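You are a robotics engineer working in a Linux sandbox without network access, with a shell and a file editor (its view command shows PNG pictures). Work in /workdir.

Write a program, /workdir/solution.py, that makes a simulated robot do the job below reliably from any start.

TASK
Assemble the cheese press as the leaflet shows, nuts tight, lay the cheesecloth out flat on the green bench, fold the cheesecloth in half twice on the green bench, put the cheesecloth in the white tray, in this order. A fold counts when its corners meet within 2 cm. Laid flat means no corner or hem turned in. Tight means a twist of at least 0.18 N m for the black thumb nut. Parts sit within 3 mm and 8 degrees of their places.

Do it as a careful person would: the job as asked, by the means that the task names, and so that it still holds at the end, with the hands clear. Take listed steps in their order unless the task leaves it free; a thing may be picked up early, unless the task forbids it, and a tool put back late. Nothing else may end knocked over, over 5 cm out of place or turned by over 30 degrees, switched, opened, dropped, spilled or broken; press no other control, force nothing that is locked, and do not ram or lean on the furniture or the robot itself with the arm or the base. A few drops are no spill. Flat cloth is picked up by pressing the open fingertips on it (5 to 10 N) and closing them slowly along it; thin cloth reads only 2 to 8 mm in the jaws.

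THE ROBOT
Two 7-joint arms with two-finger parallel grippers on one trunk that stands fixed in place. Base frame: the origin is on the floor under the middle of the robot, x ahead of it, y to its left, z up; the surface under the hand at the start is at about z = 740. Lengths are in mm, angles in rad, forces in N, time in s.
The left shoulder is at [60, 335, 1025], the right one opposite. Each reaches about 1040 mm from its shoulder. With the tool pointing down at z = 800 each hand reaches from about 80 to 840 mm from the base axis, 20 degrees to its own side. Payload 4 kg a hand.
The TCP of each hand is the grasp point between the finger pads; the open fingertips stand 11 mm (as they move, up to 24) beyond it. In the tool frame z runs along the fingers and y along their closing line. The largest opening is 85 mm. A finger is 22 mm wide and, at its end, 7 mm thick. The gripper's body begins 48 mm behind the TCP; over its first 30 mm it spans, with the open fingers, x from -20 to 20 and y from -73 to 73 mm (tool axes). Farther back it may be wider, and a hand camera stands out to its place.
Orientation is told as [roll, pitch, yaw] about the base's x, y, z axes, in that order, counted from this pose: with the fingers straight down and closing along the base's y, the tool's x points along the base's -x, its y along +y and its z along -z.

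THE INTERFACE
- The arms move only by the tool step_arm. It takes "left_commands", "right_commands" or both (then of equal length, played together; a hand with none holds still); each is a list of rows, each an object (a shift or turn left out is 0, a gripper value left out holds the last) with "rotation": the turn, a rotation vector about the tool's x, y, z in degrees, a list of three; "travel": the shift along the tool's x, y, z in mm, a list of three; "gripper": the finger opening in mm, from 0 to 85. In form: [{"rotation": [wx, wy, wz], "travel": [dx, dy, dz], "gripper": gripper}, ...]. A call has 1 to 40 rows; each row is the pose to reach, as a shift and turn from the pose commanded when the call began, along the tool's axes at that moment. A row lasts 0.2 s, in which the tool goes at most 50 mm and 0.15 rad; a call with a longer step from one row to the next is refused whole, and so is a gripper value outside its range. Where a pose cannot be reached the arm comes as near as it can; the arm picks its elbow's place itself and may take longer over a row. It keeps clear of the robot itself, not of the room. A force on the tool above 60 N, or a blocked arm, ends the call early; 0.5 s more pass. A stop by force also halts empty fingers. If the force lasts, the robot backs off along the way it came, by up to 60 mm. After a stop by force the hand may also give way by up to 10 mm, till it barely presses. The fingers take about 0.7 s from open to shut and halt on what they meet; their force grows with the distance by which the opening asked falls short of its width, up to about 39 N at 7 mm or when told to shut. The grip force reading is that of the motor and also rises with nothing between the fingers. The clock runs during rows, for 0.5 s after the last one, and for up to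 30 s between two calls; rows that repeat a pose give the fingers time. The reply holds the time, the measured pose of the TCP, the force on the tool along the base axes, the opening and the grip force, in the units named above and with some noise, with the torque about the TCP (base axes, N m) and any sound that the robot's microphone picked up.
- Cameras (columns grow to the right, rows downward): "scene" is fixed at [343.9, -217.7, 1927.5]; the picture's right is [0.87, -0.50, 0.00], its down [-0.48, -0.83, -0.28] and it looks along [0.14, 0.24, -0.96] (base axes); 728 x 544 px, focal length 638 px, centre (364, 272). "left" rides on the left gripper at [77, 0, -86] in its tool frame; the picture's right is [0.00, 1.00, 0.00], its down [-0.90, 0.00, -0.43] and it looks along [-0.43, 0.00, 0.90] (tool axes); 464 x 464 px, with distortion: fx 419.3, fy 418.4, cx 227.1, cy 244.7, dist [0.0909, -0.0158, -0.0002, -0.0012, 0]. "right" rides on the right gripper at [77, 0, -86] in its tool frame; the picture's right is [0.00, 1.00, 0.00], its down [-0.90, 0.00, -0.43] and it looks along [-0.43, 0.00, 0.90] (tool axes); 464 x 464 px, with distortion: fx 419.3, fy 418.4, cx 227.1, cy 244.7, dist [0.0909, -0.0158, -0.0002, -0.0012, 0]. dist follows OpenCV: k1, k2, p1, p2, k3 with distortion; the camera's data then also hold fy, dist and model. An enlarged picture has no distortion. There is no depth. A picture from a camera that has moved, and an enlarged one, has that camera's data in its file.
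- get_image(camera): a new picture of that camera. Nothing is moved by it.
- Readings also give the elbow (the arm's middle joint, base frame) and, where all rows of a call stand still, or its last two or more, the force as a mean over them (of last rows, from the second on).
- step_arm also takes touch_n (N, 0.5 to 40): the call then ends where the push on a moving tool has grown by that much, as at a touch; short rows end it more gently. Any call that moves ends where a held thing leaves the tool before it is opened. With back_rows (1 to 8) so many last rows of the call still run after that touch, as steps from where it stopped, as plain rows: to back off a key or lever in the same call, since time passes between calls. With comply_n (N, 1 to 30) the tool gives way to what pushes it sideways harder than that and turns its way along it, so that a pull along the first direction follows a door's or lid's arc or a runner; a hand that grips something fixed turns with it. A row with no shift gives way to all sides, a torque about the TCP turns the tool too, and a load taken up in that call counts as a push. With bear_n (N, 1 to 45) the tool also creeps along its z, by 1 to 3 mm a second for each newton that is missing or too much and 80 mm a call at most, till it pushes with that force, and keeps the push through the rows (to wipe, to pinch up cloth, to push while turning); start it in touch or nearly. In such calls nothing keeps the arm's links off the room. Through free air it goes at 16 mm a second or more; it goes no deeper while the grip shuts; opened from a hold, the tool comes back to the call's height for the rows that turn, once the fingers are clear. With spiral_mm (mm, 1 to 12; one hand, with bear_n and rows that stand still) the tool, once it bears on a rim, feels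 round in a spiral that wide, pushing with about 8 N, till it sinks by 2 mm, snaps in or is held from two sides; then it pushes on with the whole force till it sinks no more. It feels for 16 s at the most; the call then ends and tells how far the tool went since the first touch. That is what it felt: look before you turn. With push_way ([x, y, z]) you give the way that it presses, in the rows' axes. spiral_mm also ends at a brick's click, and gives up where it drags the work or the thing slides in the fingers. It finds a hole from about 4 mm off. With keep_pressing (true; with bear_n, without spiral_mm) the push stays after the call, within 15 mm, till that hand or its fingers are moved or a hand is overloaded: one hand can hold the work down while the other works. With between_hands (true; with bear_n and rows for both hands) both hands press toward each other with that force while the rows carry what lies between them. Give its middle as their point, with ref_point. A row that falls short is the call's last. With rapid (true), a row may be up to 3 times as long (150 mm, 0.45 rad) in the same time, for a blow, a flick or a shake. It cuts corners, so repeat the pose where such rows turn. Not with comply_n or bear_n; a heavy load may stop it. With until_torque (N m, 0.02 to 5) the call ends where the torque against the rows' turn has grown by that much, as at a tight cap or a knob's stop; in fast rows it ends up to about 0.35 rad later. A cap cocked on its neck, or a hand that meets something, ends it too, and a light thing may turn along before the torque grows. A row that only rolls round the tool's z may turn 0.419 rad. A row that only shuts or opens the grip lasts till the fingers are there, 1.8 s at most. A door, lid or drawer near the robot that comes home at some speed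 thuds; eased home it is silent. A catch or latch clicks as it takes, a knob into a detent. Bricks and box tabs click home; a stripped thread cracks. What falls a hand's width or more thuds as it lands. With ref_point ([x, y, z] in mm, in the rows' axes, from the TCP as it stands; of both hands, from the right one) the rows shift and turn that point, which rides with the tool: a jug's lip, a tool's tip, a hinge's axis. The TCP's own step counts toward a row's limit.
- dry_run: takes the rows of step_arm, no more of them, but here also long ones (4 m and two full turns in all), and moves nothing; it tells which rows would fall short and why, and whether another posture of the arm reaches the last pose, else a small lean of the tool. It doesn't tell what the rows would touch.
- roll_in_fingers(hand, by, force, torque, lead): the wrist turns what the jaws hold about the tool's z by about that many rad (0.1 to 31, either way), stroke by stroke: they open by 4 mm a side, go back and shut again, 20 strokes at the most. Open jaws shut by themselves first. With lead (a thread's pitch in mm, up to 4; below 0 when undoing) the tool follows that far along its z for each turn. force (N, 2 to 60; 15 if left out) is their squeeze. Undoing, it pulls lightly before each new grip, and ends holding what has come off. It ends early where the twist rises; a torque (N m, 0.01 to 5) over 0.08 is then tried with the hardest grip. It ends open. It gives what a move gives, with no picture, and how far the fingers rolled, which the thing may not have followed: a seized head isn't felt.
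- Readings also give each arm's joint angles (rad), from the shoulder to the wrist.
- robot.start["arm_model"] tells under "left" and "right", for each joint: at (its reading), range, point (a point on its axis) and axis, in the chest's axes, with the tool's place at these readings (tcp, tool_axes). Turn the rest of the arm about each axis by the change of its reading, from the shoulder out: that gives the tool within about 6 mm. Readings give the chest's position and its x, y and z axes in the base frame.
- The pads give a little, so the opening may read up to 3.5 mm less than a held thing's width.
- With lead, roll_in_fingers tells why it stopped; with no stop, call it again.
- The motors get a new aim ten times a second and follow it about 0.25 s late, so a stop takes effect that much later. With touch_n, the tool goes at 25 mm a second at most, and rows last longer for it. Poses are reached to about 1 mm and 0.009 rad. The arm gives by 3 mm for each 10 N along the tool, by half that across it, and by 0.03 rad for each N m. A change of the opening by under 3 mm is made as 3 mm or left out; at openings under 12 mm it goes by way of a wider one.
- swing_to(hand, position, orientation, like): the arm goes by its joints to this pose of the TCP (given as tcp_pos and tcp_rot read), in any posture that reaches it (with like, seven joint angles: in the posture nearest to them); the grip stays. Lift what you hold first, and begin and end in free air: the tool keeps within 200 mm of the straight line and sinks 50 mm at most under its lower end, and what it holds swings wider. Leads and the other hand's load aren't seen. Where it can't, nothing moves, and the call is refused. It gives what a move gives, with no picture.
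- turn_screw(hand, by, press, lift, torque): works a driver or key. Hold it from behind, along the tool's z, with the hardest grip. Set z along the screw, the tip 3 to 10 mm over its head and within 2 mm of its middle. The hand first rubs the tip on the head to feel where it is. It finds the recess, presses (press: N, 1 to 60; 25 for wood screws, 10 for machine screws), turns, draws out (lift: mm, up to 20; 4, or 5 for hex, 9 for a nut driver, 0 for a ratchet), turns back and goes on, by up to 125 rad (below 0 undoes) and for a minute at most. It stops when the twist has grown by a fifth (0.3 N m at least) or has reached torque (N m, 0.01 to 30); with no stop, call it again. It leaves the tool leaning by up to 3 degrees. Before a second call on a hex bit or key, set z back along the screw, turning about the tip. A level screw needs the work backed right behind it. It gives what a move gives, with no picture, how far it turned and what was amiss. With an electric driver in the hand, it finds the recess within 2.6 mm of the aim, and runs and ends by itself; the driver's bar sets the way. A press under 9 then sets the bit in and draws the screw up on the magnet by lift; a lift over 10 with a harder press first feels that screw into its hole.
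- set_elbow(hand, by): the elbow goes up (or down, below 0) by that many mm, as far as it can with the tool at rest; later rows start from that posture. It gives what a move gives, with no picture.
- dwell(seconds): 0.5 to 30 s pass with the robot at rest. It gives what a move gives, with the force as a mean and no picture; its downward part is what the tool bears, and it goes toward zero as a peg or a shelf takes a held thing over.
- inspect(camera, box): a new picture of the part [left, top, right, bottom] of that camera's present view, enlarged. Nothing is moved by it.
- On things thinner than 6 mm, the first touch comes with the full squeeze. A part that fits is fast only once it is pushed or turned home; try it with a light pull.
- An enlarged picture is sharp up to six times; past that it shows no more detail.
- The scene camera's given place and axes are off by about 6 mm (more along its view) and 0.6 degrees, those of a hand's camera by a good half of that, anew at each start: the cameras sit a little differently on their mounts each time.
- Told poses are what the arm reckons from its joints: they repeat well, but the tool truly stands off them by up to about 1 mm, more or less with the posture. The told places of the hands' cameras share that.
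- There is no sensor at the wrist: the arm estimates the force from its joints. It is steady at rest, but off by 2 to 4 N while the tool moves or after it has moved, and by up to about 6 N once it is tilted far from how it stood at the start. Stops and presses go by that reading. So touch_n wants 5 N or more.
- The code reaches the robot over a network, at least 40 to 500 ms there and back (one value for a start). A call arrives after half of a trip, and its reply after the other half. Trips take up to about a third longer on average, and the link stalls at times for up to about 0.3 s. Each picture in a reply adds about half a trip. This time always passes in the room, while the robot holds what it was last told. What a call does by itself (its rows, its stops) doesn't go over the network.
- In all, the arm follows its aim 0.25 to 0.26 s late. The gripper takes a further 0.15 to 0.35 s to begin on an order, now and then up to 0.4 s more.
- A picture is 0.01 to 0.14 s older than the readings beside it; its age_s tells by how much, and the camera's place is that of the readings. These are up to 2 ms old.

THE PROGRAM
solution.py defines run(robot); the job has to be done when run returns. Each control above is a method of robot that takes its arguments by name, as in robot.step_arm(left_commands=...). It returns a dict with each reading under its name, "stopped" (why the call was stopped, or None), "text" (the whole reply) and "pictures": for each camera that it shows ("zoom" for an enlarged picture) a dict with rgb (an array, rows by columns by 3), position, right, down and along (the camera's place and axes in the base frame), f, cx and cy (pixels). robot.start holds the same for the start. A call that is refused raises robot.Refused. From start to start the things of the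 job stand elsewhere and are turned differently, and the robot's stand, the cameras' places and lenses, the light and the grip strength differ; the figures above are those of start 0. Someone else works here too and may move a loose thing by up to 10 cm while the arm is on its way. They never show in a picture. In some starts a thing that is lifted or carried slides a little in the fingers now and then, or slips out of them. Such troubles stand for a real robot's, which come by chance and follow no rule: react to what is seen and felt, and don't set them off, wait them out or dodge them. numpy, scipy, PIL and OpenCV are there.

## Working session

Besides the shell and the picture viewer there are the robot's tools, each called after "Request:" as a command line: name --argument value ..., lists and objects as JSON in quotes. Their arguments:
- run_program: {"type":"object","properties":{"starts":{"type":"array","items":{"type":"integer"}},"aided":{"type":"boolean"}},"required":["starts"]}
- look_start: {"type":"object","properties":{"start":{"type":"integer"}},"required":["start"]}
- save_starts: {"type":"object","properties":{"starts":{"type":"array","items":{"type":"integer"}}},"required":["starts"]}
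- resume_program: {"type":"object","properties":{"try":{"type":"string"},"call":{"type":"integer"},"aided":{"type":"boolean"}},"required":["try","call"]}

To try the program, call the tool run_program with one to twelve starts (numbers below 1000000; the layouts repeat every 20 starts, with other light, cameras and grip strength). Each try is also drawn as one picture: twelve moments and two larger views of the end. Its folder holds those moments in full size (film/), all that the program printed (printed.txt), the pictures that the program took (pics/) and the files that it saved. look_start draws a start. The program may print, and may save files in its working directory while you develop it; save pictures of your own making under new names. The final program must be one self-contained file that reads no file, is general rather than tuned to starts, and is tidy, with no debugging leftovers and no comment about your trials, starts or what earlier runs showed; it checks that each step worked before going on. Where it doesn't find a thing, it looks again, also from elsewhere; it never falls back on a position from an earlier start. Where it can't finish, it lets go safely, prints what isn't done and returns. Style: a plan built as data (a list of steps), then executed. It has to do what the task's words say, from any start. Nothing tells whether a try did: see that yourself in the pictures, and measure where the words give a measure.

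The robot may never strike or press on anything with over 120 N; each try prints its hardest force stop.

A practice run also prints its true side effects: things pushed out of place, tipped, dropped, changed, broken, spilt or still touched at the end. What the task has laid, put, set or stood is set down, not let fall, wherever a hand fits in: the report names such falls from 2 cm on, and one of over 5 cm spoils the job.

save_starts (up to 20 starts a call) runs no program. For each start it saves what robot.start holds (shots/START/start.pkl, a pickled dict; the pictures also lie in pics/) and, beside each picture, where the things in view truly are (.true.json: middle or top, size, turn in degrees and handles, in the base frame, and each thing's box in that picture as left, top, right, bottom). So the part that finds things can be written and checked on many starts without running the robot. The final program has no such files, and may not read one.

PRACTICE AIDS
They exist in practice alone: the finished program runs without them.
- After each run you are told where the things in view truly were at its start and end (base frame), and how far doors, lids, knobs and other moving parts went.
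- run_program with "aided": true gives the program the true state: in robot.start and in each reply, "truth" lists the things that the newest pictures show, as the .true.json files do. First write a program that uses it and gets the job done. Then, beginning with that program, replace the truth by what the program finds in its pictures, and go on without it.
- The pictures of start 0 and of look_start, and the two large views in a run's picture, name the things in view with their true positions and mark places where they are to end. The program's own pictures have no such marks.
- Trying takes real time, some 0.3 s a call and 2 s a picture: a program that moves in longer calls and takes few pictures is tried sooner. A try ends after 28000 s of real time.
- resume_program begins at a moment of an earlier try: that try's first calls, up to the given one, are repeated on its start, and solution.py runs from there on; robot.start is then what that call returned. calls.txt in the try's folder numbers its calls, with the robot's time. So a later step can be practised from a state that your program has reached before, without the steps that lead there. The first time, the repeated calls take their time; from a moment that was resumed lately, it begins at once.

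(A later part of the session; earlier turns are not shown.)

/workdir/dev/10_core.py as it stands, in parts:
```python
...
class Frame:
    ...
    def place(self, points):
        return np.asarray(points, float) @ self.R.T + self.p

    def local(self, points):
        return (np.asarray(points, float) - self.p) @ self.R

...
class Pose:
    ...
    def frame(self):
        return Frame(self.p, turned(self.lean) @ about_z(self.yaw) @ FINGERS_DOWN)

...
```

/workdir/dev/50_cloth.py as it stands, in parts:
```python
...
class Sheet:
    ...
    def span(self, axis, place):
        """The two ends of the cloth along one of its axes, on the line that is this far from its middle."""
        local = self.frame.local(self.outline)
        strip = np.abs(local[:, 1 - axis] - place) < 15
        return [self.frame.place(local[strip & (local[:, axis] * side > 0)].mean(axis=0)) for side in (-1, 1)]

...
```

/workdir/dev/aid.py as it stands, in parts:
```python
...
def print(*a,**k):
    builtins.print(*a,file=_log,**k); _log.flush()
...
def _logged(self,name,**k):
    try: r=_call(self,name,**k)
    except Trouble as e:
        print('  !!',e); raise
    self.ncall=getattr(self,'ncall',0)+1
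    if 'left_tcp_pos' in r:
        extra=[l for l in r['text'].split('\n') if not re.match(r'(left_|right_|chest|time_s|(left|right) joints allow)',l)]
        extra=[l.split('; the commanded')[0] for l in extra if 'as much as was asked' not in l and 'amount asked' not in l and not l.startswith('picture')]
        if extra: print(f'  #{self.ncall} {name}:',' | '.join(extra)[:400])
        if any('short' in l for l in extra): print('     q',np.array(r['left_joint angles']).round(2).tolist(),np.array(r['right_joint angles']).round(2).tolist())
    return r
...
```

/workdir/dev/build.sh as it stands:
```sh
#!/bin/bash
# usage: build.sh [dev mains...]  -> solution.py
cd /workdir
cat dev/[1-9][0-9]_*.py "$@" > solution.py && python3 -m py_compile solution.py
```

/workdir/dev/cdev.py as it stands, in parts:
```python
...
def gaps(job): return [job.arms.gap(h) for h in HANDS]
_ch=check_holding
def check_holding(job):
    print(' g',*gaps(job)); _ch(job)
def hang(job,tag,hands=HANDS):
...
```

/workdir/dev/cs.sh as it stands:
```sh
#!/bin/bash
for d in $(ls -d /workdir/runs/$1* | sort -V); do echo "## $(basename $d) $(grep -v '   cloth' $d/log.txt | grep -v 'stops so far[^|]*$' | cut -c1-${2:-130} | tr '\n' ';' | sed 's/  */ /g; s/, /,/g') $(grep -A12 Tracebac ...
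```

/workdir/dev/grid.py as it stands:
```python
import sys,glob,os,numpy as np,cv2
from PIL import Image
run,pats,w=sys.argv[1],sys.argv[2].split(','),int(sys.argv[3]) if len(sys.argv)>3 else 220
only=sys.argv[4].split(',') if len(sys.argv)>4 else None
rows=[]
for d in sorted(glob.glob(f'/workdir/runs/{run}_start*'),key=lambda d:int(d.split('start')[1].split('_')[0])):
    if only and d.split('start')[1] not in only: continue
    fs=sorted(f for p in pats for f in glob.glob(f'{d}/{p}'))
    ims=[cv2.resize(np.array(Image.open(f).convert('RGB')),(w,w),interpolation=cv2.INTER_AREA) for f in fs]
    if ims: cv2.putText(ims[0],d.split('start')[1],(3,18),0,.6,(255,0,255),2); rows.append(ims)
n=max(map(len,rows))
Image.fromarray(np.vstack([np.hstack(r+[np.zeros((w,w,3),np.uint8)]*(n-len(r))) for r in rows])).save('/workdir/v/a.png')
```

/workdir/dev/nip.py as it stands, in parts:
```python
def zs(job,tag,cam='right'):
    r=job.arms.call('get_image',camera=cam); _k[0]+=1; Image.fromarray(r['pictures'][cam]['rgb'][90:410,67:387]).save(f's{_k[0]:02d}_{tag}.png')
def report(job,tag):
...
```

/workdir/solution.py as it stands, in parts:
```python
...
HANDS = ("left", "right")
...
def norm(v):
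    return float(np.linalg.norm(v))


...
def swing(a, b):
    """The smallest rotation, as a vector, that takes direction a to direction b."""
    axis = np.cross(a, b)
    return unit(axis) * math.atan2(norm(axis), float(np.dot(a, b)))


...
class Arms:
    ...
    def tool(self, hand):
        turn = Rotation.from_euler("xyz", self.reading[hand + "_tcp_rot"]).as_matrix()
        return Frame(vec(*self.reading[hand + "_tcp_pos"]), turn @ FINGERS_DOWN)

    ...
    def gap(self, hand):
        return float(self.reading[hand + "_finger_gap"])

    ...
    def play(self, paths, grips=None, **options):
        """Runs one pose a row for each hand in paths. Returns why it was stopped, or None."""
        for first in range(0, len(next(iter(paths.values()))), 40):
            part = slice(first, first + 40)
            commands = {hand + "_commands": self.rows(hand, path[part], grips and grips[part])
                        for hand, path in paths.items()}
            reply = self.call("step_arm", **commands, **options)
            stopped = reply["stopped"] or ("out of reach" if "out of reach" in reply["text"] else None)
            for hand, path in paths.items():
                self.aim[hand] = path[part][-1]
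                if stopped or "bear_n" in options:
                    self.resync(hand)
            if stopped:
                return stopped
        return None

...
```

Request:
run_program --starts '[175,47,195,67,41,215,87]' --aided true

```text
start 175: the program crashed; ended at 43 s after 12 calls; force stops 0; side effects: cheesecloth is still touched; picture: runs/037_start175/film.png
truly, at the start (base frame, mm): cheese press base middle [602.0, 333.0, 810.0], turned 13.0 degrees; cheese hoop middle [368.0, 473.0, 775.0], turned 126.0 degrees; wooden follower middle [390.0, 350.0, 784.0], turned -90.0 degrees; press bar middle [280.0, 410.0, 766.0], turned -90.0 degrees; black thumb nut middle [455.0, 239.0, 753.0], turned 79.0 degrees; black thumb nut middle [401.0, 242.0, 757.0], turned 103.0 degrees; cheesecloth middle [404.0, 48.0, 749.0], its own corners [[528.0, -50.0, 741.0], [552.0, 120.0, 741.0], [261.0, 140.0, 741.0], [279.0, -79.0, 741.0]], 58% lying open; green bench top [613.0, -70.0, 740.0], turned -90.0 degrees; cloth tray top [527.0, -281.0, 744.0], turned -94.0 degrees; white tray middle [527.0, -281.0, 755.0], turned -94.0 degrees; press parts board middle [350.0, 375.0, 748.0], turned -90.0 degrees
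truly, at the end (base frame, mm): cheese press base middle [602.0, 333.0, 810.0], turned 13.0 degrees; cheese hoop middle [368.0, 473.0, 775.0], turned 126.0 degrees; wooden follower middle [390.0, 350.0, 784.0], turned -90.0 degrees; press bar middle [280.0, 410.0, 766.0], turned -90.0 degrees; black thumb nut middle [455.0, 239.0, 753.0], turned 79.0 degrees; black thumb nut middle [401.0, 242.0, 757.0], turned 103.0 degrees; cheesecloth middle [403.0, 46.0, 748.0], its own corners [[529.0, -65.0, 741.0], [552.0, 120.0, 741.0], [268.0, 101.0, 741.0], [273.0, -43.0, 741.0]], 56% lying open; green bench top [613.0, -70.0, 740.0], turned -90.0 degrees; cloth tray top [527.0, -281.0, 744.0], turned -94.0 degrees; press parts board middle [350.0, 375.0, 748.0], turned -90.0 degrees; white tray middle [527.0, -281.0, 755.0], turned -94.0 degrees
Traceback (most recent call last):
  File "solution.py", line 1602, in run
    spread_side(job,s,lane); s=see_cloth(job); C,X,Y=axes(s)
    ~~~~~~~~~~~^^^^^^^^^^^^
  File "solution.py", line 1544, in spread_side
    held=scoop(job,N,40,7,3); half=CLOTH/2-36
  File "solution.py", line 1357, in scoop
    pinch(job, posed(nips, outside - opening / 2, roll=-roll), opening, force, ways)
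    ~~~~~^^^^^^^^^^^^^^^^^^^^^^^^^^^^^^^^^^^^^^^^^^^^^^^^^^^^^^^^^^^^^^^^^^^^^^^^^^^
  File "solution.py", line 1345, in pinch
    check_holding(job, poses)
    ~~~~~~~~~~~~~^^^^^^^^^^^^
TypeError: check_holding() takes 1 positional argument but 2 were given

start 47: the program crashed; ended at 38 s after 12 calls; force stops 0; side effects: cheesecloth is still touched; picture: runs/037_start47/film.png
truly, at the start (base frame, mm): cheese press base middle [595.0, 396.0, 810.0], turned -108.0 degrees; cheese hoop middle [421.0, 423.0, 775.0], turned -99.0 degrees; wooden follower middle [403.0, 315.0, 784.0], turned -99.0 degrees; press bar middle [304.0, 392.0, 766.0], turned -99.0 degrees; black thumb nut middle [275.0, 232.0, 757.0], turned -114.0 degrees; black thumb nut middle [350.0, 242.0, 757.0], turned -99.0 degrees; cheesecloth middle [403.0, 36.0, 749.0], its own corners [[534.0, -72.0, 741.0], [548.0, 107.0, 741.0], [256.0, 120.0, 741.0], [285.0, -97.0, 741.0]], 57% lying open; green bench top [613.0, -70.0, 740.0], turned -90.0 degrees; cloth tray top [479.0, -266.0, 744.0], turned -94.0 degrees; press parts board middle [368.0, 346.0, 748.0], turned -99.0 degrees; white tray middle [479.0, -266.0, 755.0], turned -94.0 degrees
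truly, at the end (base frame, mm): cheese press base middle [595.0, 396.0, 810.0], turned -108.0 degrees; cheese hoop middle [421.0, 423.0, 775.0], turned -99.0 degrees; wooden follower middle [403.0, 315.0, 784.0], turned -99.0 degrees; press bar middle [304.0, 392.0, 766.0], turned -99.0 degrees; black thumb nut middle [275.0, 232.0, 757.0], turned -114.0 degrees; black thumb nut middle [350.0, 242.0, 757.0], turned -99.0 degrees; cheesecloth middle [403.0, 35.0, 749.0], its own corners [[534.0, -72.0, 741.0], [548.0, 107.0, 741.0], [265.0, 86.0, 742.0], [276.0, -63.0, 741.0]], 54% lying open; green bench top [613.0, -70.0, 740.0], turned -90.0 degrees; cloth tray top [479.0, -266.0, 744.0], turned -94.0 degrees; press parts board middle [368.0, 346.0, 748.0], turned -99.0 degrees; white tray middle [479.0, -266.0, 755.0], turned -94.0 degrees
Traceback (most recent call last):
  File "solution.py", line 1602, in run
    spread_side(job,s,lane); s=see_cloth(job); C,X,Y=axes(s)
    ~~~~~~~~~~~^^^^^^^^^^^^
  File "solution.py", line 1544, in spread_side
    held=scoop(job,N,40,7,3); half=CLOTH/2-36
  File "solution.py", line 1357, in scoop
    pinch(job, posed(nips, outside - opening / 2, roll=-roll), opening, force, ways)
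    ~~~~~^^^^^^^^^^^^^^^^^^^^^^^^^^^^^^^^^^^^^^^^^^^^^^^^^^^^^^^^^^^^^^^^^^^^^^^^^^^
  File "solution.py", line 1345, in pinch
    check_holding(job, poses)
    ~~~~~~~~~~~~~^^^^^^^^^^^^
TypeError: check_holding() takes 1 positional argument but 2 were given

start 195: the program crashed; ended at 41 s after 12 calls; force stops 0; side effects: cheesecloth is still touched; picture: runs/037_start195/film.png
truly, at the start (base frame, mm): cheese press base middle [602.0, 333.0, 810.0], turned 13.0 degrees; cheese hoop middle [368.0, 473.0, 775.0], turned 126.0 degrees; wooden follower middle [390.0, 350.0, 784.0], turned -90.0 degrees; press bar middle [280.0, 410.0, 766.0], turned -90.0 degrees; black thumb nut middle [455.0, 240.0, 753.0], turned 79.0 degrees; black thumb nut middle [401.0, 242.0, 757.0], turned 103.0 degrees; cheesecloth middle [404.0, 48.0, 749.0], its own corners [[528.0, -50.0, 741.0], [552.0, 120.0, 741.0], [261.0, 140.0, 741.0], [279.0, -79.0, 741.0]], 58% lying open; green bench top [613.0, -70.0, 740.0], turned -90.0 degrees; cloth tray top [527.0, -281.0, 744.0], turned -94.0 degrees; white tray middle [527.0, -281.0, 755.0], turned -94.0 degrees; press parts board middle [350.0, 375.0, 748.0], turned -90.0 degrees; cheese press leaflet middle [881.0, 37.0, 873.0], turned -95.0 degrees; brown shorts middle [611.0, -532.0, 772.0], its own corners (two of the hem, then the upper outer ends) [[568.0, -493.0, 741.0], [588.0, -599.0, 741.0], [616.0, -611.0, 763.0], [525.0, -500.0, 741.0]], the middle of its top edge [625.0, -612.0, 791.0], 21% lying open
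truly, at the end (base frame, mm): cheese press base middle [602.0, 333.0, 810.0], turned 13.0 degrees; wooden follower middle [390.0, 350.0, 784.0], turned -90.0 degrees; press bar middle [280.0, 410.0, 766.0], turned -90.0 degrees; black thumb nut middle [455.0, 240.0, 753.0], turned 79.0 degrees; black thumb nut middle [401.0, 242.0, 757.0], turned 103.0 degrees; cheesecloth middle [405.0, 51.0, 750.0], its own corners [[528.0, -50.0, 741.0], [552.0, 120.0, 741.0], [300.0, 144.0, 741.0], [314.0, -68.0, 743.0]], 55% lying open; green bench top [613.0, -70.0, 740.0], turned -90.0 degrees; cloth tray top [527.0, -281.0, 744.0], turned -94.0 degrees; press parts board middle [350.0, 375.0, 748.0], turned -90.0 degrees; white tray middle [527.0, -281.0, 755.0], turned -94.0 degrees
Traceback (most recent call last):
  File "solution.py", line 1605, in run
    E=spread_end(job,s,lane,v[1]); pat(job,E,[(-26,20),(-22,8),(-18,3)]); lift_off(job)
  File "solution.py", line 1530, in spread_end
    held=scoop(job,N,op,7); half=CLOTH/2-inset+1
  File "solution.py", line 1357, in scoop
    pinch(job, posed(nips, outside - opening / 2, roll=-roll), opening, force, ways)
    ~~~~~^^^^^^^^^^^^^^^^^^^^^^^^^^^^^^^^^^^^^^^^^^^^^^^^^^^^^^^^^^^^^^^^^^^^^^^^^^^
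  File "solution.py", line 1345, in pinch
    check_holding(job, poses)
    ~~~~~~~~~~~~~^^^^^^^^^^^^
TypeError: check_holding() takes 1 positional argument but 2 were given

start 67: the program crashed; ended at 40 s after 12 calls; force stops 0; side effects: cheesecloth is still touched; picture: runs/037_start67/film.png
truly, at the start (base frame, mm): cheese press base middle [595.0, 396.0, 810.0], turned -108.0 degrees; cheese hoop middle [421.0, 423.0, 775.0], turned -99.0 degrees; wooden follower middle [403.0, 315.0, 784.0], turned -99.0 degrees; press bar middle [304.0, 392.0, 766.0], turned -99.0 degrees; black thumb nut middle [275.0, 232.0, 757.0], turned -114.0 degrees; black thumb nut middle [350.0, 242.0, 757.0], turned -99.0 degrees; cheesecloth middle [403.0, 36.0, 749.0], its own corners [[534.0, -72.0, 741.0], [548.0, 107.0, 741.0], [256.0, 120.0, 741.0], [285.0, -97.0, 741.0]], 57% lying open; green bench top [613.0, -70.0, 740.0], turned -90.0 degrees; cloth tray top [479.0, -266.0, 744.0], turned -94.0 degrees; white tray middle [479.0, -266.0, 755.0], turned -94.0 degrees; press parts board middle [368.0, 346.0, 748.0], turned -99.0 degrees
truly, at the end (base frame, mm): cheese press base middle [595.0, 396.0, 810.0], turned -108.0 degrees; cheese hoop middle [421.0, 423.0, 775.0], turned -99.0 degrees; wooden follower middle [403.0, 315.0, 784.0], turned -99.0 degrees; press bar middle [304.0, 392.0, 766.0], turned -99.0 degrees; black thumb nut middle [275.0, 232.0, 757.0], turned -114.0 degrees; black thumb nut middle [350.0, 242.0, 757.0], turned -99.0 degrees; cheesecloth middle [405.0, 39.0, 749.0], its own corners [[534.0, -72.0, 741.0], [548.0, 107.0, 741.0], [293.0, 127.0, 741.0], [322.0, -85.0, 743.0]], 53% lying open; green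 bench top [613.0, -70.0, 740.0], turned -90.0 degrees; press parts board middle [368.0, 346.0, 748.0], turned -99.0 degrees; white tray middle [479.0, -266.0, 755.0], turned -94.0 degrees
Traceback (most recent call last):
  File "solution.py", line 1605, in run
    E=spread_end(job,s,lane,v[1]); pat(job,E,[(-26,20),(-22,8),(-18,3)]); lift_off(job)
  File "solution.py", line 1530, in spread_end
    held=scoop(job,N,op,7); half=CLOTH/2-inset+1
  File "solution.py", line 1357, in scoop
    pinch(job, posed(nips, outside - opening / 2, roll=-roll), opening, force, ways)
    ~~~~~^^^^^^^^^^^^^^^^^^^^^^^^^^^^^^^^^^^^^^^^^^^^^^^^^^^^^^^^^^^^^^^^^^^^^^^^^^^
  File "solution.py", line 1345, in pinch
    check_holding(job, poses)
    ~~~~~~~~~~~~~^^^^^^^^^^^^
TypeError: check_holding() takes 1 positional argument but 2 were given

start 41: the program crashed; ended at 42 s after 12 calls; force stops 0; side effects: cheesecloth is still touched; picture: runs/037_start41/film.png
truly, at the start (base frame, mm): cheese press base middle [638.0, 227.0, 810.0], turned -113.0 degrees; cheese hoop middle [452.0, 393.0, 775.0], turned -155.0 degrees; wooden follower middle [431.0, 252.0, 784.0], turned -91.0 degrees; press bar middle [323.0, 341.0, 765.0], turned -119.0 degrees; black thumb nut middle [369.0, 180.0, 757.0], turned 23.0 degrees; black thumb nut middle [480.0, 176.0, 757.0], turned -160.0 degrees; cheesecloth middle [454.0, -78.0, 750.0], its own corners [[569.0, -176.0, 741.0], [595.0, -12.0, 741.0], [317.0, 18.0, 741.0], [318.0, -195.0, 741.0]], 56% lying open; green bench top [663.0, -170.0, 740.0], turned -90.0 degrees; cloth tray top [523.0, -358.0, 744.0], turned -74.0 degrees; white tray middle [523.0, -358.0, 755.0], turned -74.0 degrees; press parts board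 middle [392.0, 278.0, 748.0], turned -91.0 degrees
truly, at the end (base frame, mm): cheese press base middle [638.0, 227.0, 810.0], turned -113.0 degrees; cheese hoop middle [452.0, 393.0, 775.0], turned -155.0 degrees; wooden follower middle [431.0, 252.0, 784.0], turned -91.0 degrees; press bar middle [323.0, 341.0, 765.0], turned -119.0 degrees; black thumb nut middle [369.0, 180.0, 757.0], turned 23.0 degrees; black thumb nut middle [480.0, 176.0, 757.0], turned -160.0 degrees; cheesecloth middle [456.0, -78.0, 750.0], its own corners [[569.0, -176.0, 741.0], [595.0, -12.0, 741.0], [354.0, 21.0, 742.0], [353.0, -191.0, 742.0]], 52% lying open; green bench top [663.0, -170.0, 740.0], turned -90.0 degrees; cloth tray top [523.0, -358.0, 744.0], turned -74.0 degrees; white tray middle [523.0, -358.0, 755.0], turned -74.0 degrees; press parts board middle [392.0, 278.0, 748.0], turned -91.0 degrees
Traceback (most recent call last):
  File "solution.py", line 1605, in run
    E=spread_end(job,s,lane,v[1]); pat(job,E,[(-26,20),(-22,8),(-18,3)]); lift_off(job)
  File "solution.py", line 1530, in spread_end
    held=scoop(job,N,op,7); half=CLOTH/2-inset+1
  File "solution.py", line 1357, in scoop
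    pinch(job, posed(nips, outside - opening / 2, roll=-roll), opening, force, ways)
    ~~~~~^^^^^^^^^^^^^^^^^^^^^^^^^^^^^^^^^^^^^^^^^^^^^^^^^^^^^^^^^^^^^^^^^^^^^^^^^^^
  File "solution.py", line 1345, in pinch
    check_holding(job, poses)
    ~~~~~~~~~~~~~^^^^^^^^^^^^
TypeError: check_holding() takes 1 positional argument but 2 were given

start 215: the program crashed; ended at 37 s after 12 calls; force stops 0; side effects: cheesecloth is still touched; picture: runs/037_start215/film.png
truly, at the start (base frame, mm): cheese press base middle [602.0, 333.0, 810.0], turned 13.0 degrees; cheese hoop middle [368.0, 473.0, 775.0], turned 126.0 degrees; wooden follower middle [390.0, 350.0, 784.0], turned -90.0 degrees; press bar middle [280.0, 410.0, 766.0], turned -90.0 degrees; black thumb nut middle [455.0, 239.0, 753.0], turned 79.0 degrees; black thumb nut middle [401.0, 242.0, 757.0], turned 103.0 degrees; cheesecloth middle [404.0, 48.0, 749.0], its own corners [[528.0, -50.0, 741.0], [552.0, 120.0, 741.0], [261.0, 140.0, 741.0], [279.0, -79.0, 741.0]], 58% lying open; green bench top [613.0, -70.0, 740.0], turned -90.0 degrees; cloth tray top [527.0, -281.0, 744.0], turned -94.0 degrees; press parts board middle [350.0, 375.0, 748.0], turned -90.0 degrees; white tray middle [527.0, -281.0, 755.0], turned -94.0 degrees
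truly, at the end (base frame, mm): cheese press base middle [602.0, 333.0, 810.0], turned 13.0 degrees; cheese hoop middle [368.0, 473.0, 775.0], turned 126.0 degrees; wooden follower middle [390.0, 350.0, 784.0], turned -90.0 degrees; press bar middle [280.0, 410.0, 766.0], turned -90.0 degrees; black thumb nut middle [455.0, 239.0, 753.0], turned 79.0 degrees; black thumb nut middle [401.0, 242.0, 757.0], turned 103.0 degrees; cheesecloth middle [406.0, 49.0, 748.0], its own corners [[528.0, -85.0, 741.0], [552.0, 120.0, 741.0], [308.0, 140.0, 764.0], [312.0, -58.0, 744.0]], 55% lying open; green bench top [613.0, -70.0, 740.0], turned -90.0 degrees; cloth tray top [527.0, -281.0, 744.0], turned -94.0 degrees; press parts board middle [350.0, 375.0, 748.0], turned -90.0 degrees; white tray middle [527.0, -281.0, 755.0], turned -94.0 degrees
Traceback (most recent call last):
  File "solution.py", line 1605, in run
    E=spread_end(job,s,lane,v[1]); pat(job,E,[(-26,20),(-22,8),(-18,3)]); lift_off(job)
  File "solution.py", line 1530, in spread_end
    held=scoop(job,N,op,7); half=CLOTH/2-inset+1
  File "solution.py", line 1357, in scoop
    pinch(job, posed(nips, outside - opening / 2, roll=-roll), opening, force, ways)
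    ~~~~~^^^^^^^^^^^^^^^^^^^^^^^^^^^^^^^^^^^^^^^^^^^^^^^^^^^^^^^^^^^^^^^^^^^^^^^^^^^
  File "solution.py", line 1345, in pinch
    check_holding(job, poses)
    ~~~~~~~~~~~~~^^^^^^^^^^^^
TypeError: check_holding() takes 1 positional argument but 2 were given

start 87: the program crashed; ended at 38 s after 12 calls; force stops 0; side effects: cheesecloth is still touched; picture: runs/037_start87/film.png
truly, at the start (base frame, mm): cheese press base middle [595.0, 396.0, 810.0], turned -108.0 degrees; cheese hoop middle [421.0, 423.0, 775.0], turned -99.0 degrees; wooden follower middle [403.0, 315.0, 784.0], turned -99.0 degrees; press bar middle [304.0, 392.0, 766.0], turned -99.0 degrees; black thumb nut middle [275.0, 233.0, 757.0], turned -114.0 degrees; black thumb nut middle [350.0, 242.0, 757.0], turned -99.0 degrees; cheesecloth middle [403.0, 36.0, 749.0], its own corners [[534.0, -71.0, 741.0], [548.0, 108.0, 741.0], [255.0, 120.0, 741.0], [285.0, -97.0, 741.0]], 57% lying open; green bench top [613.0, -70.0, 740.0], turned -90.0 degrees; cloth tray top [479.0, -266.0, 744.0], turned -94.0 degrees; press parts board middle [367.0, 346.0, 748.0], turned -99.0 degrees; white tray middle [479.0, -266.0, 755.0], turned -94.0 degrees
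truly, at the end (base frame, mm): cheese press base middle [595.0, 396.0, 810.0], turned -108.0 degrees; cheese hoop middle [421.0, 423.0, 775.0], turned -99.0 degrees; wooden follower middle [403.0, 315.0, 784.0], turned -99.0 degrees; press bar middle [304.0, 392.0, 766.0], turned -99.0 degrees; black thumb nut middle [275.0, 233.0, 757.0], turned -114.0 degrees; black thumb nut middle [350.0, 242.0, 757.0], turned -99.0 degrees; cheesecloth middle [406.0, 38.0, 749.0], its own corners [[534.0, -71.0, 741.0], [548.0, 108.0, 741.0], [289.0, 125.0, 741.0], [323.0, -87.0, 744.0]], 51% lying open; green bench top [613.0, -70.0, 740.0], turned -90.0 degrees; cloth tray top [479.0, -266.0, 744.0], turned -94.0 degrees; press parts board middle [367.0, 346.0, 748.0], turned -99.0 degrees; white tray middle [479.0, -266.0, 755.0], turned -94.0 degrees
Traceback (most recent call last):
  File "solution.py", line 1605, in run
    E=spread_end(job,s,lane,v[1]); pat(job,E,[(-26,20),(-22,8),(-18,3)]); lift_off(job)
  File "solution.py", line 1530, in spread_end
    held=scoop(job,N,op,7); half=CLOTH/2-inset+1
  File "solution.py", line 1357, in scoop
    pinch(job, posed(nips, outside - opening / 2, roll=-roll), opening, force, ways)
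    ~~~~~^^^^^^^^^^^^^^^^^^^^^^^^^^^^^^^^^^^^^^^^^^^^^^^^^^^^^^^^^^^^^^^^^^^^^^^^^^^
  File "solution.py", line 1345, in pinch
    check_holding(job, poses)
    ~~~~~~~~~~~~~^^^^^^^^^^^^
TypeError: check_holding() takes 1 positional argument but 2 were given
```

```bash
cd /workdir; dev/cs.sh 037 110; python3 dev/grid.py 037 's0*,s1*' 150
```

```text
## 037_start41 V ('end',14,2);lane [435,-50] 0 20; outs [8,6];   File "solution.py", line 1357, in scoop
    pinch(job, posed(nips, outside - opening / 2, roll=-roll), opening, force, ways)
    ~~~~~^^^^^^^^^^^^^^^^^^^^^^^^^^^^^^^^^^^^^^^^^^^^^^^^^^^^^^^^^^^^^^^^^^^^^^^^^^^
  File "solution.py", line 1345, in pinch
## 037_start47 V ('side',0,1);lane [480,25] 0 15;     held=scoop(job,N,40,7,3); half=CLOTH/2-36
  File "solution.py", line 1357, in scoop
    pinch(job, posed(nips, outside - opening / 2, roll=-roll), opening, force, ways)
    ~~~~~^^^^^^^^^^^^^^^^^^^^^^^^^^^^^^^^^^^^^^^^^^^^^^^^^^^^^^^^^^^^^^^^^^^^^^^^^^^
## 037_start67 V ('end',14,1);lane [480,25] 0 15; outs [15,17];   File "solution.py", line 1357, in scoop
    pinch(job, posed(nips, outside - opening / 2, roll=-roll), opening, force, ways)
    ~~~~~^^^^^^^^^^^^^^^^^^^^^^^^^^^^^^^^^^^^^^^^^^^^^^^^^^^^^^^^^^^^^^^^^^^^^^^^^^^
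  File "solution.py", line 1345, in pinch
## 037_start87 V ('end',36,2);lane [480,30] 0 10; outs [10,12];   File "solution.py", line 1357, in scoop
    pinch(job, posed(nips, outside - opening / 2, roll=-roll), opening, force, ways)
    ~~~~~^^^^^^^^^^^^^^^^^^^^^^^^^^^^^^^^^^^^^^^^^^^^^^^^^^^^^^^^^^^^^^^^^^^^^^^^^^^
  File "solution.py", line 1345, in pinch
## 037_start175 V ('side',0,2);lane [480,20] 0 30;     held=scoop(job,N,40,7,3); half=CLOTH/2-36
  File "solution.py", line 1357, in scoop
    pinch(job, posed(nips, outside - opening / 2, roll=-roll), opening, force, ways)
    ~~~~~^^^^^^^^^^^^^^^^^^^^^^^^^^^^^^^^^^^^^^^^^^^^^^^^^^^^^^^^^^^^^^^^^^^^^^^^^^^
## 037_start195 V ('end',14,2);lane [480,25] 0 30; outs [10,14];   File "solution.py", line 1357, in scoop
    pinch(job, posed(nips, outside - opening / 2, roll=-roll), opening, force, ways)
    ~~~~~^^^^^^^^^^^^^^^^^^^^^^^^^^^^^^^^^^^^^^^^^^^^^^^^^^^^^^^^^^^^^^^^^^^^^^^^^^^
  File "solution.py", line 1345, in pinch
## 037_start215 V ('end',36,1);lane [480,25] 0 30; outs [9,16];   File "solution.py", line 1357, in scoop
    pinch(job, posed(nips, outside - opening / 2, roll=-roll), opening, force, ways)
    ~~~~~^^^^^^^^^^^^^^^^^^^^^^^^^^^^^^^^^^^^^^^^^^^^^^^^^^^^^^^^^^^^^^^^^^^^^^^^^^^
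  File "solution.py", line 1345, in pinch
```

View /workdir/v/a.png

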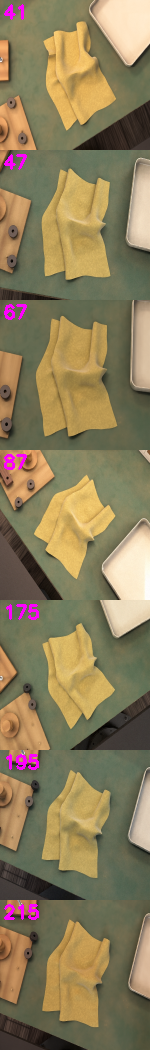

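```bash
cd /workdir; python3 - <<'E'
s=open('dev/cdev.py').read()
s=s.replace("""def check_holding(job):
    print(' g',*gaps(job)); _ch(job)""","""def check_holding(job,hands=HANDS):
    print(' g',*[job.arms.gap(h) for h in hands]); _ch(job,hands)""")
open('dev/cdev.py','w').write(s)
E
cat > dev/mock.py <<'E'
import pickle,json,glob,sys,os,runpy,copy,numpy as np
from scipy.spatial.transform import Rotation as Rt
FD=np.diag([-1.,1,-1])
class Robot:
    class Refused(Exception): pass
    def __init__(s,n):
        s.start=pickle.load(open(f'/workdir/shots/{n}/start.pkl','rb'))
        T=json.load(open(sorted(glob.glob(f'/workdir/shots/{n}/pics/*scene*.true.json'))[0])); s.start['truth']=T if isinstance(T,list) else T['things']
        s.r={k:v for k,v in s.start.items() if k!='pictures'}; s.r['text']=''; s.r['stopped']=None; s.n=0
    def rep(s,**p): s.n+=1; return {**copy.deepcopy({k:v for k,v in s.r.items() if k!='arm_model'}),'pictures':p}
    def step_arm(s,**k):
        for h in('left','right'):
            R=k.get(h+'_commands')
            if not R: continue
            assert len(R)<=40
            p=np.array(s.r[h+'_tcp_pos']); M=Rt.from_euler('xyz',s.r[h+'_tcp_rot']).as_matrix()@FD; lt=np.zeros(3); lr=Rt.identity()
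            for r in R:
                t=np.array(r['travel']); q=Rt.from_rotvec(np.radians(r['rotation']))
                if np.linalg.norm(t-lt)>50.01 or (q*lr.inv()).magnitude()>.4191 or np.linalg.norm((q*lr.inv()).as_rotvec()[:2])>.1501: print('LONG ROW',h,t-lt,(q*lr.inv()).magnitude())
                lt,lr=t,q
                if 'gripper' in r: assert 0<=r['gripper']<=85; s.r[h+'_finger_gap']=max(3,r['gripper'])
            s.r[h+'_tcp_pos']=(p+M@lt).tolist(); s.r[h+'_tcp_rot']=Rt.from_matrix(M@lr.as_matrix()@FD).as_euler('xyz').tolist(); s.j(h)
        return s.rep()
    def j(s,h):
        sd=1 if h=='left' else -1; p=s.r[h+'_tcp_pos']; y=s.r[h+'_tcp_rot'][2]-np.pi-np.arctan2(p[1]-335*sd,p[0]-60)
        s.r[h+'_joint angles']=[0,.5,0,1.4,0,1.3,-sd*((y+np.pi)%(2*np.pi)-np.pi)]
    def swing_to(s,hand,position,orientation,like=None):
        s.r[hand+'_tcp_pos']=position; s.r[hand+'_tcp_rot']=orientation; s.j(hand); return s.rep()
    def get_image(s,camera): return s.rep(**{camera:s.start['pictures'][camera]})
    def inspect(s,camera,box): return s.rep(zoom=s.start['pictures'][camera])
    def __getattr__(s,n): return lambda **k:s.rep()
for a in sys.argv[1:]:
    d=f'/tmp/mock_start{a}'; os.system(f'rm -rf {d}; mkdir {d}'); os.chdir(d); R=Robot(2)
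    runpy.run_path('/workdir/solution.py')['run'](R)
    L=open('log.txt').read().strip().split('\n') if os.path.exists('log.txt') else ['']
    print(a,'calls',R.n,L[-1][:100])
E
dev/build.sh dev/aid.py dev/cdev.py dev/nip.py dev/main_c17.py; python3 dev/mock.py 175 67
```

```text
/workdir/solution.py:1220: RuntimeWarning: Mean of empty slice.
  return [self.frame.place(local[strip & (local[:, axis] * side > 0)].mean(axis=0)) for side in (-1, 1)]
numpy/_core/_methods.py:136: RuntimeWarning: invalid value encountered in divide
  ret = um.true_divide(
Traceback (most recent call last):
  File "/workdir/dev/mock.py", line 34, in <module>
    runpy.run_path('/workdir/solution.py')['run'](R)
    ~~~~~~~~~~~~~~~~~~~~~~~~~~~~~~~~~~~~~~~~~~~~~^^^
  File "/workdir/solution.py", line 1608, in run
    fold_h(job,s,strip)
    ~~~~~~^^^^^^^^^^^^^
  File "/workdir/solution.py", line 1563, in fold_h
    pinch(job,posed(held),op,8)
    ~~~~~^^^^^^^^^^^^^^^^^^^^^^
  File "/workdir/solution.py", line 1331, in pinch
    come_over(job, poses, opening)
    ~~~~~~~~~^^^^^^^^^^^^^^^^^^^^^
  File "/workdir/solution.py", line 1322, in come_over
    carry(job, {hand: pose.shifted(UP * 60) for hand, pose in poses.items()}, grip=opening)
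    ~~~~~^^^^^^^^^^^^^^^^^^^^^^^^^^^^^^^^^^^^^^^^^^^^^^^^^^^^^^^^^^^^^^^^^^^^^^^^^^^^^^^^^^
  File "/workdir/solution.py", line 1310, in carry
    job.arms.move_both({hand: [stage[hand] for stage in stages] for hand in stages[0]}, **options)
    ~~~~~~~~~~~~~~~~~~^^^^^^^^^^^^^^^^^^^^^^^^^^^^^^^^^^^^^^^^^^^^^^^^^^^^^^^^^^^^^^^^^^^^^^^^^^^^
  File "/workdir/solution.py", line 242, in move_both
    paths = self.trace(routes, speed)
  File "/workdir/solution.py", line 235, in trace
    count = max(count, math.ceil(norm(goal.p - here[hand].p) / (0.2 * speed)), math.ceil(turn / 0.14))
                       ~~~~~~~~~^^^^^^^^^^^^^^^^^^^^^^^^^^^^^^^^^^^^^^^^^^^^^
ValueError: cannot convert float NaN to integer
```

```bash
cd /workdir; python3 - <<'E'
s=open('dev/50_cloth.py').read()
s=s.replace("""        strip = np.abs(local[:, 1 - axis] - place) < 15
        return [self.frame.place(local[strip & (local[:, axis] * side > 0)].mean(axis=0)) for side in (-1, 1)]""",
"""        halves = [local[local[:, axis] * side > 0] for side in (-1, 1)]
        misses = [np.abs(half[:, 1 - axis] - place) for half in halves]
        return [self.frame.place(half[miss < miss.min() + 15].mean(axis=0)) for half, miss in zip(halves, misses)]""")
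open('dev/50_cloth.py','w').write(s)
E
sed -i 's/^VAR=.*/VAR={175:("side",0,2),47:("side",0,1),195:("end",14,2),67:("end",14,1),41:("end",14,2),215:("end",30,1),87:("end",30,2)}/' dev/main_c17.py
dev/build.sh dev/aid.py dev/cdev.py dev/nip.py dev/main_c17.py; python3 dev/mock.py 175 67 2>&1 | tail -8
```

```text
175 calls 92 TRAY [246, 208] SPREAD 342 x [128, 141, -151, -118] y [-91, 94, 107, -111] z [1, 1, 1, 1]
67 calls 82 TRAY [246, 208] SPREAD 342 x [128, 141, -151, -118] y [-91, 94, 107, -111] z [1, 1, 1, 1]
```

Request:
run_program --starts '[175,47,195,67,41,215,87]' --aided true

```text
start 175: the program ran to its end; ended at 246 s after 84 calls; force stops 0; side effects: none; picture: runs/038_start175/film.png
truly, at the start (base frame, mm): cheese press base middle [602.0, 333.0, 810.0], turned 13.0 degrees; cheese hoop middle [368.0, 473.0, 775.0], turned 126.0 degrees; wooden follower middle [390.0, 350.0, 784.0], turned -90.0 degrees; press bar middle [280.0, 410.0, 766.0], turned -90.0 degrees; black thumb nut middle [455.0, 239.0, 753.0], turned 79.0 degrees; black thumb nut middle [401.0, 242.0, 757.0], turned 103.0 degrees; cheesecloth middle [404.0, 48.0, 749.0], its own corners [[528.0, -50.0, 741.0], [552.0, 120.0, 741.0], [261.0, 140.0, 741.0], [279.0, -79.0, 741.0]], 58% lying open; green bench top [613.0, -70.0, 740.0], turned -90.0 degrees; cloth tray top [527.0, -281.0, 744.0], turned -94.0 degrees; white tray middle [527.0, -281.0, 755.0], turned -94.0 degrees; press parts board middle [350.0, 375.0, 748.0], turned -90.0 degrees
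truly, at the end (base frame, mm): cheese press base middle [602.0, 333.0, 810.0], turned 13.0 degrees; cheese hoop middle [368.0, 473.0, 775.0], turned 126.0 degrees; wooden follower middle [390.0, 350.0, 784.0], turned -90.0 degrees; press bar middle [280.0, 410.0, 766.0], turned -90.0 degrees; black thumb nut middle [455.0, 239.0, 753.0], turned 79.0 degrees; black thumb nut middle [401.0, 242.0, 757.0], turned 103.0 degrees; cheesecloth middle [586.0, 146.0, 746.0], its own corners [[496.0, 199.0, 744.0], [509.0, 208.0, 741.0], [509.0, 209.0, 742.0], [508.0, 216.0, 752.0]], 26% lying open; green bench top [613.0, -70.0, 740.0], turned -90.0 degrees; cloth tray top [527.0, -281.0, 744.0], turned -94.0 degrees; brown shorts middle [611.0, -532.0, 772.0], its own corners (two of the hem, then the upper outer ends) [[568.0, -493.0, 741.0], [588.0, -600.0, 741.0], [616.0, -611.0, 763.0], [525.0, -500.0, 741.0]], the middle of its top edge [624.0, -612.0, 791.0], 21% lying open; press parts board middle [350.0, 375.0, 748.0], turned -90.0 degrees

start 47: the program ran to its end; ended at 209 s after 82 calls; force stops 0; side effects: none; picture: runs/038_start47/film.png
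truly, at the start (base frame, mm): cheese press base middle [595.0, 396.0, 810.0], turned -108.0 degrees; cheese hoop middle [421.0, 423.0, 775.0], turned -99.0 degrees; wooden follower middle [403.0, 315.0, 784.0], turned -99.0 degrees; press bar middle [304.0, 392.0, 766.0], turned -99.0 degrees; black thumb nut middle [275.0, 232.0, 757.0], turned -114.0 degrees; black thumb nut middle [350.0, 242.0, 757.0], turned -99.0 degrees; cheesecloth middle [403.0, 36.0, 749.0], its own corners [[534.0, -72.0, 741.0], [548.0, 107.0, 741.0], [256.0, 120.0, 741.0], [285.0, -97.0, 741.0]], 57% lying open; green bench top [613.0, -70.0, 740.0], turned -90.0 degrees; cloth tray top [479.0, -266.0, 744.0], turned -94.0 degrees; press parts board middle [368.0, 346.0, 748.0], turned -99.0 degrees; white tray middle [479.0, -266.0, 755.0], turned -94.0 degrees
truly, at the end (base frame, mm): cheese press base middle [595.0, 396.0, 810.0], turned -108.0 degrees; cheese hoop middle [421.0, 423.0, 775.0], turned -99.0 degrees; wooden follower middle [403.0, 315.0, 784.0], turned -99.0 degrees; press bar middle [304.0, 392.0, 766.0], turned -99.0 degrees; black thumb nut middle [275.0, 232.0, 757.0], turned -114.0 degrees; black thumb nut middle [350.0, 242.0, 757.0], turned -99.0 degrees; cheesecloth middle [560.0, 183.0, 745.0], its own corners [[474.0, 238.0, 759.0], [483.0, 246.0, 741.0], [480.0, 242.0, 741.0], [482.0, 249.0, 758.0]], 26% lying open; green bench top [613.0, -70.0, 740.0], turned -90.0 degrees; cloth tray top [479.0, -266.0, 744.0], turned -94.0 degrees; brown shorts middle [611.0, -532.0, 772.0], its own corners (two of the hem, then the upper outer ends) [[568.0, -493.0, 741.0], [588.0, -600.0, 741.0], [616.0, -611.0, 763.0], [525.0, -500.0, 741.0]], the middle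 of its top edge [624.0, -612.0, 791.0], 21% lying open; press parts board middle [368.0, 346.0, 748.0], turned -99.0 degrees

start 195: the program ran to its end; ended at 153 s after 55 calls; force stops 0; side effects: none; picture: runs/038_start195/film.png
truly, at the start (base frame, mm): cheese press base middle [602.0, 333.0, 810.0], turned 13.0 degrees; cheese hoop middle [368.0, 473.0, 775.0], turned 126.0 degrees; wooden follower middle [390.0, 350.0, 784.0], turned -90.0 degrees; press bar middle [280.0, 410.0, 766.0], turned -90.0 degrees; black thumb nut middle [455.0, 240.0, 753.0], turned 79.0 degrees; black thumb nut middle [401.0, 242.0, 757.0], turned 103.0 degrees; cheesecloth middle [404.0, 48.0, 749.0], its own corners [[528.0, -50.0, 741.0], [552.0, 120.0, 741.0], [261.0, 140.0, 741.0], [279.0, -79.0, 741.0]], 58% lying open; green bench top [613.0, -70.0, 740.0], turned -90.0 degrees; cloth tray top [527.0, -281.0, 744.0], turned -94.0 degrees; white tray middle [527.0, -281.0, 755.0], turned -94.0 degrees; press parts board middle [350.0, 375.0, 748.0], turned -90.0 degrees; cheese press leaflet middle [881.0, 37.0, 873.0], turned -95.0 degrees; brown shorts middle [611.0, -532.0, 772.0], its own corners (two of the hem, then the upper outer ends) [[568.0, -493.0, 741.0], [588.0, -599.0, 741.0], [616.0, -611.0, 763.0], [525.0, -500.0, 741.0]], the middle of its top edge [625.0, -612.0, 791.0], 21% lying open
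truly, at the end (base frame, mm): cheese press base middle [602.0, 333.0, 810.0], turned 13.0 degrees; cheese hoop middle [368.0, 473.0, 775.0], turned 126.0 degrees; wooden follower middle [390.0, 350.0, 784.0], turned -90.0 degrees; press bar middle [280.0, 410.0, 766.0], turned -90.0 degrees; black thumb nut middle [455.0, 240.0, 753.0], turned 79.0 degrees; black thumb nut middle [401.0, 242.0, 757.0], turned 103.0 degrees; cheesecloth middle [632.0, 61.0, 742.0], its own corners [[544.0, -90.0, 743.0], [555.0, 210.0, 742.0], [590.0, 230.0, 741.0], [548.0, -77.0, 752.0]], 52% lying open; green bench top [613.0, -70.0, 740.0], turned -90.0 degrees; cloth tray top [527.0, -281.0, 744.0], turned -94.0 degrees; brown shorts middle [611.0, -532.0, 772.0], its own corners (two of the hem, then the upper outer ends) [[568.0, -493.0, 741.0], [588.0, -599.0, 741.0], [616.0, -611.0, 763.0], [525.0, -500.0, 741.0]], the middle of its top edge [625.0, -612.0, 791.0], 21% lying open; press parts board middle [350.0, 375.0, 748.0], turned -90.0 degrees

start 67: the program ran to its end; ended at 197 s after 82 calls; force stops 0; side effects: none; picture: runs/038_start67/film.png
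truly, at the start (base frame, mm): cheese press base middle [595.0, 396.0, 810.0], turned -108.0 degrees; cheese hoop middle [421.0, 423.0, 775.0], turned -99.0 degrees; wooden follower middle [403.0, 315.0, 784.0], turned -99.0 degrees; press bar middle [304.0, 392.0, 766.0], turned -99.0 degrees; black thumb nut middle [275.0, 232.0, 757.0], turned -114.0 degrees; black thumb nut middle [350.0, 242.0, 757.0], turned -99.0 degrees; cheesecloth middle [403.0, 36.0, 749.0], its own corners [[534.0, -72.0, 741.0], [548.0, 107.0, 741.0], [256.0, 120.0, 741.0], [285.0, -97.0, 741.0]], 57% lying open; green bench top [613.0, -70.0, 740.0], turned -90.0 degrees; cloth tray top [479.0, -266.0, 744.0], turned -94.0 degrees; white tray middle [479.0, -266.0, 755.0], turned -94.0 degrees; press parts board middle [368.0, 346.0, 748.0], turned -99.0 degrees
truly, at the end (base frame, mm): cheese press base middle [595.0, 396.0, 810.0], turned -108.0 degrees; cheese hoop middle [421.0, 423.0, 775.0], turned -99.0 degrees; wooden follower middle [403.0, 315.0, 784.0], turned -99.0 degrees; press bar middle [304.0, 392.0, 766.0], turned -99.0 degrees; black thumb nut middle [275.0, 232.0, 757.0], turned -114.0 degrees; black thumb nut middle [350.0, 242.0, 757.0], turned -99.0 degrees; cheesecloth middle [458.0, -260.0, 757.0], its own corners [[531.0, -189.0, 745.0], [489.0, -230.0, 745.0], [490.0, -247.0, 745.0], [533.0, -193.0, 747.0]], 24% lying open; green bench top [613.0, -70.0, 740.0], turned -90.0 degrees; cloth tray top [479.0, -266.0, 744.0], turned -94.0 degrees; brown shorts middle [611.0, -532.0, 772.0], its own corners (two of the hem, then the upper outer ends) [[568.0, -493.0, 741.0], [588.0, -600.0, 741.0], [616.0, -611.0, 763.0], [525.0, -500.0, 741.0]], the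 middle of its top edge [624.0, -612.0, 791.0], 21% lying open; press parts board middle [368.0, 346.0, 748.0], turned -99.0 degrees

start 41: the program ran to its end; ended at 154 s after 55 calls; force stops 0; side effects: none; picture: runs/038_start41/film.png
truly, at the start (base frame, mm): cheese press base middle [638.0, 227.0, 810.0], turned -113.0 degrees; cheese hoop middle [452.0, 393.0, 775.0], turned -155.0 degrees; wooden follower middle [431.0, 252.0, 784.0], turned -91.0 degrees; press bar middle [323.0, 341.0, 765.0], turned -119.0 degrees; black thumb nut middle [369.0, 180.0, 757.0], turned 23.0 degrees; black thumb nut middle [480.0, 176.0, 757.0], turned -160.0 degrees; cheesecloth middle [454.0, -78.0, 750.0], its own corners [[569.0, -176.0, 741.0], [595.0, -12.0, 741.0], [317.0, 18.0, 741.0], [318.0, -195.0, 741.0]], 56% lying open; green bench top [663.0, -170.0, 740.0], turned -90.0 degrees; cloth tray top [523.0, -358.0, 744.0], turned -74.0 degrees; white tray middle [523.0, -358.0, 755.0], turned -74.0 degrees; press parts board middle [392.0, 278.0, 748.0], turned -91.0 degrees
truly, at the end (base frame, mm): cheese press base middle [638.0, 227.0, 810.0], turned -113.0 degrees; cheese hoop middle [452.0, 393.0, 775.0], turned -155.0 degrees; wooden follower middle [431.0, 252.0, 784.0], turned -91.0 degrees; press bar middle [323.0, 341.0, 765.0], turned -119.0 degrees; black thumb nut middle [369.0, 180.0, 757.0], turned 23.0 degrees; black thumb nut middle [480.0, 176.0, 757.0], turned -160.0 degrees; cheesecloth middle [707.0, -91.0, 742.0], its own corners [[677.0, -267.0, 741.0], [597.0, 32.0, 741.0], [598.0, 33.0, 752.0], [678.0, -256.0, 749.0]], 51% lying open; green bench top [663.0, -170.0, 740.0], turned -90.0 degrees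; cloth tray top [523.0, -358.0, 744.0], turned -74.0 degrees; brown shorts middle [661.0, -632.0, 772.0], its own corners (two of the hem, then the upper outer ends) [[618.0, -593.0, 741.0], [638.0, -699.0, 741.0], [666.0, -710.0, 763.0], [575.0, -600.0, 741.0]], the middle of its top edge [675.0, -712.0, 791.0], 21% lying open; white tray middle [523.0, -358.0, 755.0], turned -74.0 degrees; press parts board middle [392.0, 278.0, 748.0], turned -91.0 degrees

start 215: the program ran to its end; ended at 141 s after 55 calls; force stops 0; side effects: none; picture: runs/038_start215/film.png
truly, at the start (base frame, mm): cheese press base middle [602.0, 333.0, 810.0], turned 13.0 degrees; cheese hoop middle [368.0, 473.0, 775.0], turned 126.0 degrees; wooden follower middle [390.0, 350.0, 784.0], turned -90.0 degrees; press bar middle [280.0, 410.0, 766.0], turned -90.0 degrees; black thumb nut middle [455.0, 239.0, 753.0], turned 79.0 degrees; black thumb nut middle [401.0, 242.0, 757.0], turned 103.0 degrees; cheesecloth middle [404.0, 48.0, 749.0], its own corners [[528.0, -50.0, 741.0], [552.0, 120.0, 741.0], [261.0, 140.0, 741.0], [279.0, -79.0, 741.0]], 58% lying open; green bench top [613.0, -70.0, 740.0], turned -90.0 degrees; cloth tray top [527.0, -281.0, 744.0], turned -94.0 degrees; press parts board middle [350.0, 375.0, 748.0], turned -90.0 degrees; white tray middle [527.0, -281.0, 755.0], turned -94.0 degrees
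truly, at the end (base frame, mm): cheese press base middle [602.0, 333.0, 810.0], turned 13.0 degrees; cheese hoop middle [368.0, 473.0, 775.0], turned 126.0 degrees; wooden follower middle [390.0, 350.0, 784.0], turned -90.0 degrees; press bar middle [280.0, 410.0, 766.0], turned -90.0 degrees; black thumb nut middle [455.0, 239.0, 753.0], turned 79.0 degrees; black thumb nut middle [401.0, 242.0, 757.0], turned 103.0 degrees; cheesecloth middle [638.0, 42.0, 743.0], its own corners [[550.0, -100.0, 741.0], [576.0, 196.0, 741.0], [575.0, 201.0, 742.0], [558.0, -84.0, 746.0]], 50% lying open; green bench top [613.0, -70.0, 740.0], turned -90.0 degrees; cloth tray top [527.0, -281.0, 744.0], turned -94.0 degrees; brown shorts middle [611.0, -532.0, 772.0], its own corners (two of the hem, then the upper outer ends) [[568.0, -493.0, 741.0], [588.0, -600.0, 741.0], [616.0, -611.0, 763.0], [525.0, -500.0, 741.0]], the middle of its top edge [624.0, -612.0, 791.0], 21% lying open; press parts board middle [350.0, 375.0, 748.0], turned -90.0 degrees

start 87: the program ran to its end; ended at 211 s after 84 calls; force stops 0; side effects: none; picture: runs/038_start87/film.png
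truly, at the start (base frame, mm): cheese press base middle [595.0, 396.0, 810.0], turned -108.0 degrees; cheese hoop middle [421.0, 423.0, 775.0], turned -99.0 degrees; wooden follower middle [403.0, 315.0, 784.0], turned -99.0 degrees; press bar middle [304.0, 392.0, 766.0], turned -99.0 degrees; black thumb nut middle [275.0, 233.0, 757.0], turned -114.0 degrees; black thumb nut middle [350.0, 242.0, 757.0], turned -99.0 degrees; cheesecloth middle [403.0, 36.0, 749.0], its own corners [[534.0, -71.0, 741.0], [548.0, 108.0, 741.0], [255.0, 120.0, 741.0], [285.0, -97.0, 741.0]], 57% lying open; green bench top [613.0, -70.0, 740.0], turned -90.0 degrees; cloth tray top [479.0, -266.0, 744.0], turned -94.0 degrees; press parts board middle [367.0, 346.0, 748.0], turned -99.0 degrees; white tray middle [479.0, -266.0, 755.0], turned -94.0 degrees
truly, at the end (base frame, mm): cheese press base middle [595.0, 396.0, 810.0], turned -108.0 degrees; cheese hoop middle [421.0, 423.0, 775.0], turned -99.0 degrees; wooden follower middle [403.0, 315.0, 784.0], turned -99.0 degrees; press bar middle [304.0, 392.0, 766.0], turned -99.0 degrees; black thumb nut middle [275.0, 233.0, 757.0], turned -114.0 degrees; black thumb nut middle [350.0, 242.0, 757.0], turned -99.0 degrees; cheesecloth middle [476.0, -267.0, 751.0], its own corners [[452.0, -321.0, 751.0], [443.0, -348.0, 745.0], [400.0, -340.0, 746.0], [408.0, -312.0, 769.0]], 24% lying open; green bench top [613.0, -70.0, 740.0], turned -90.0 degrees; cloth tray top [479.0, -266.0, 744.0], turned -94.0 degrees; brown shorts middle [611.0, -532.0, 772.0], its own corners (two of the hem, then the upper outer ends) [[568.0, -493.0, 741.0], [588.0, -599.0, 741.0], [616.0, -611.0, 763.0], [525.0, -500.0, 741.0]], the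 middle of its top edge [625.0, -612.0, 791.0], 21% lying open; press parts board middle [367.0, 346.0, 748.0], turned -99.0 degrees
```

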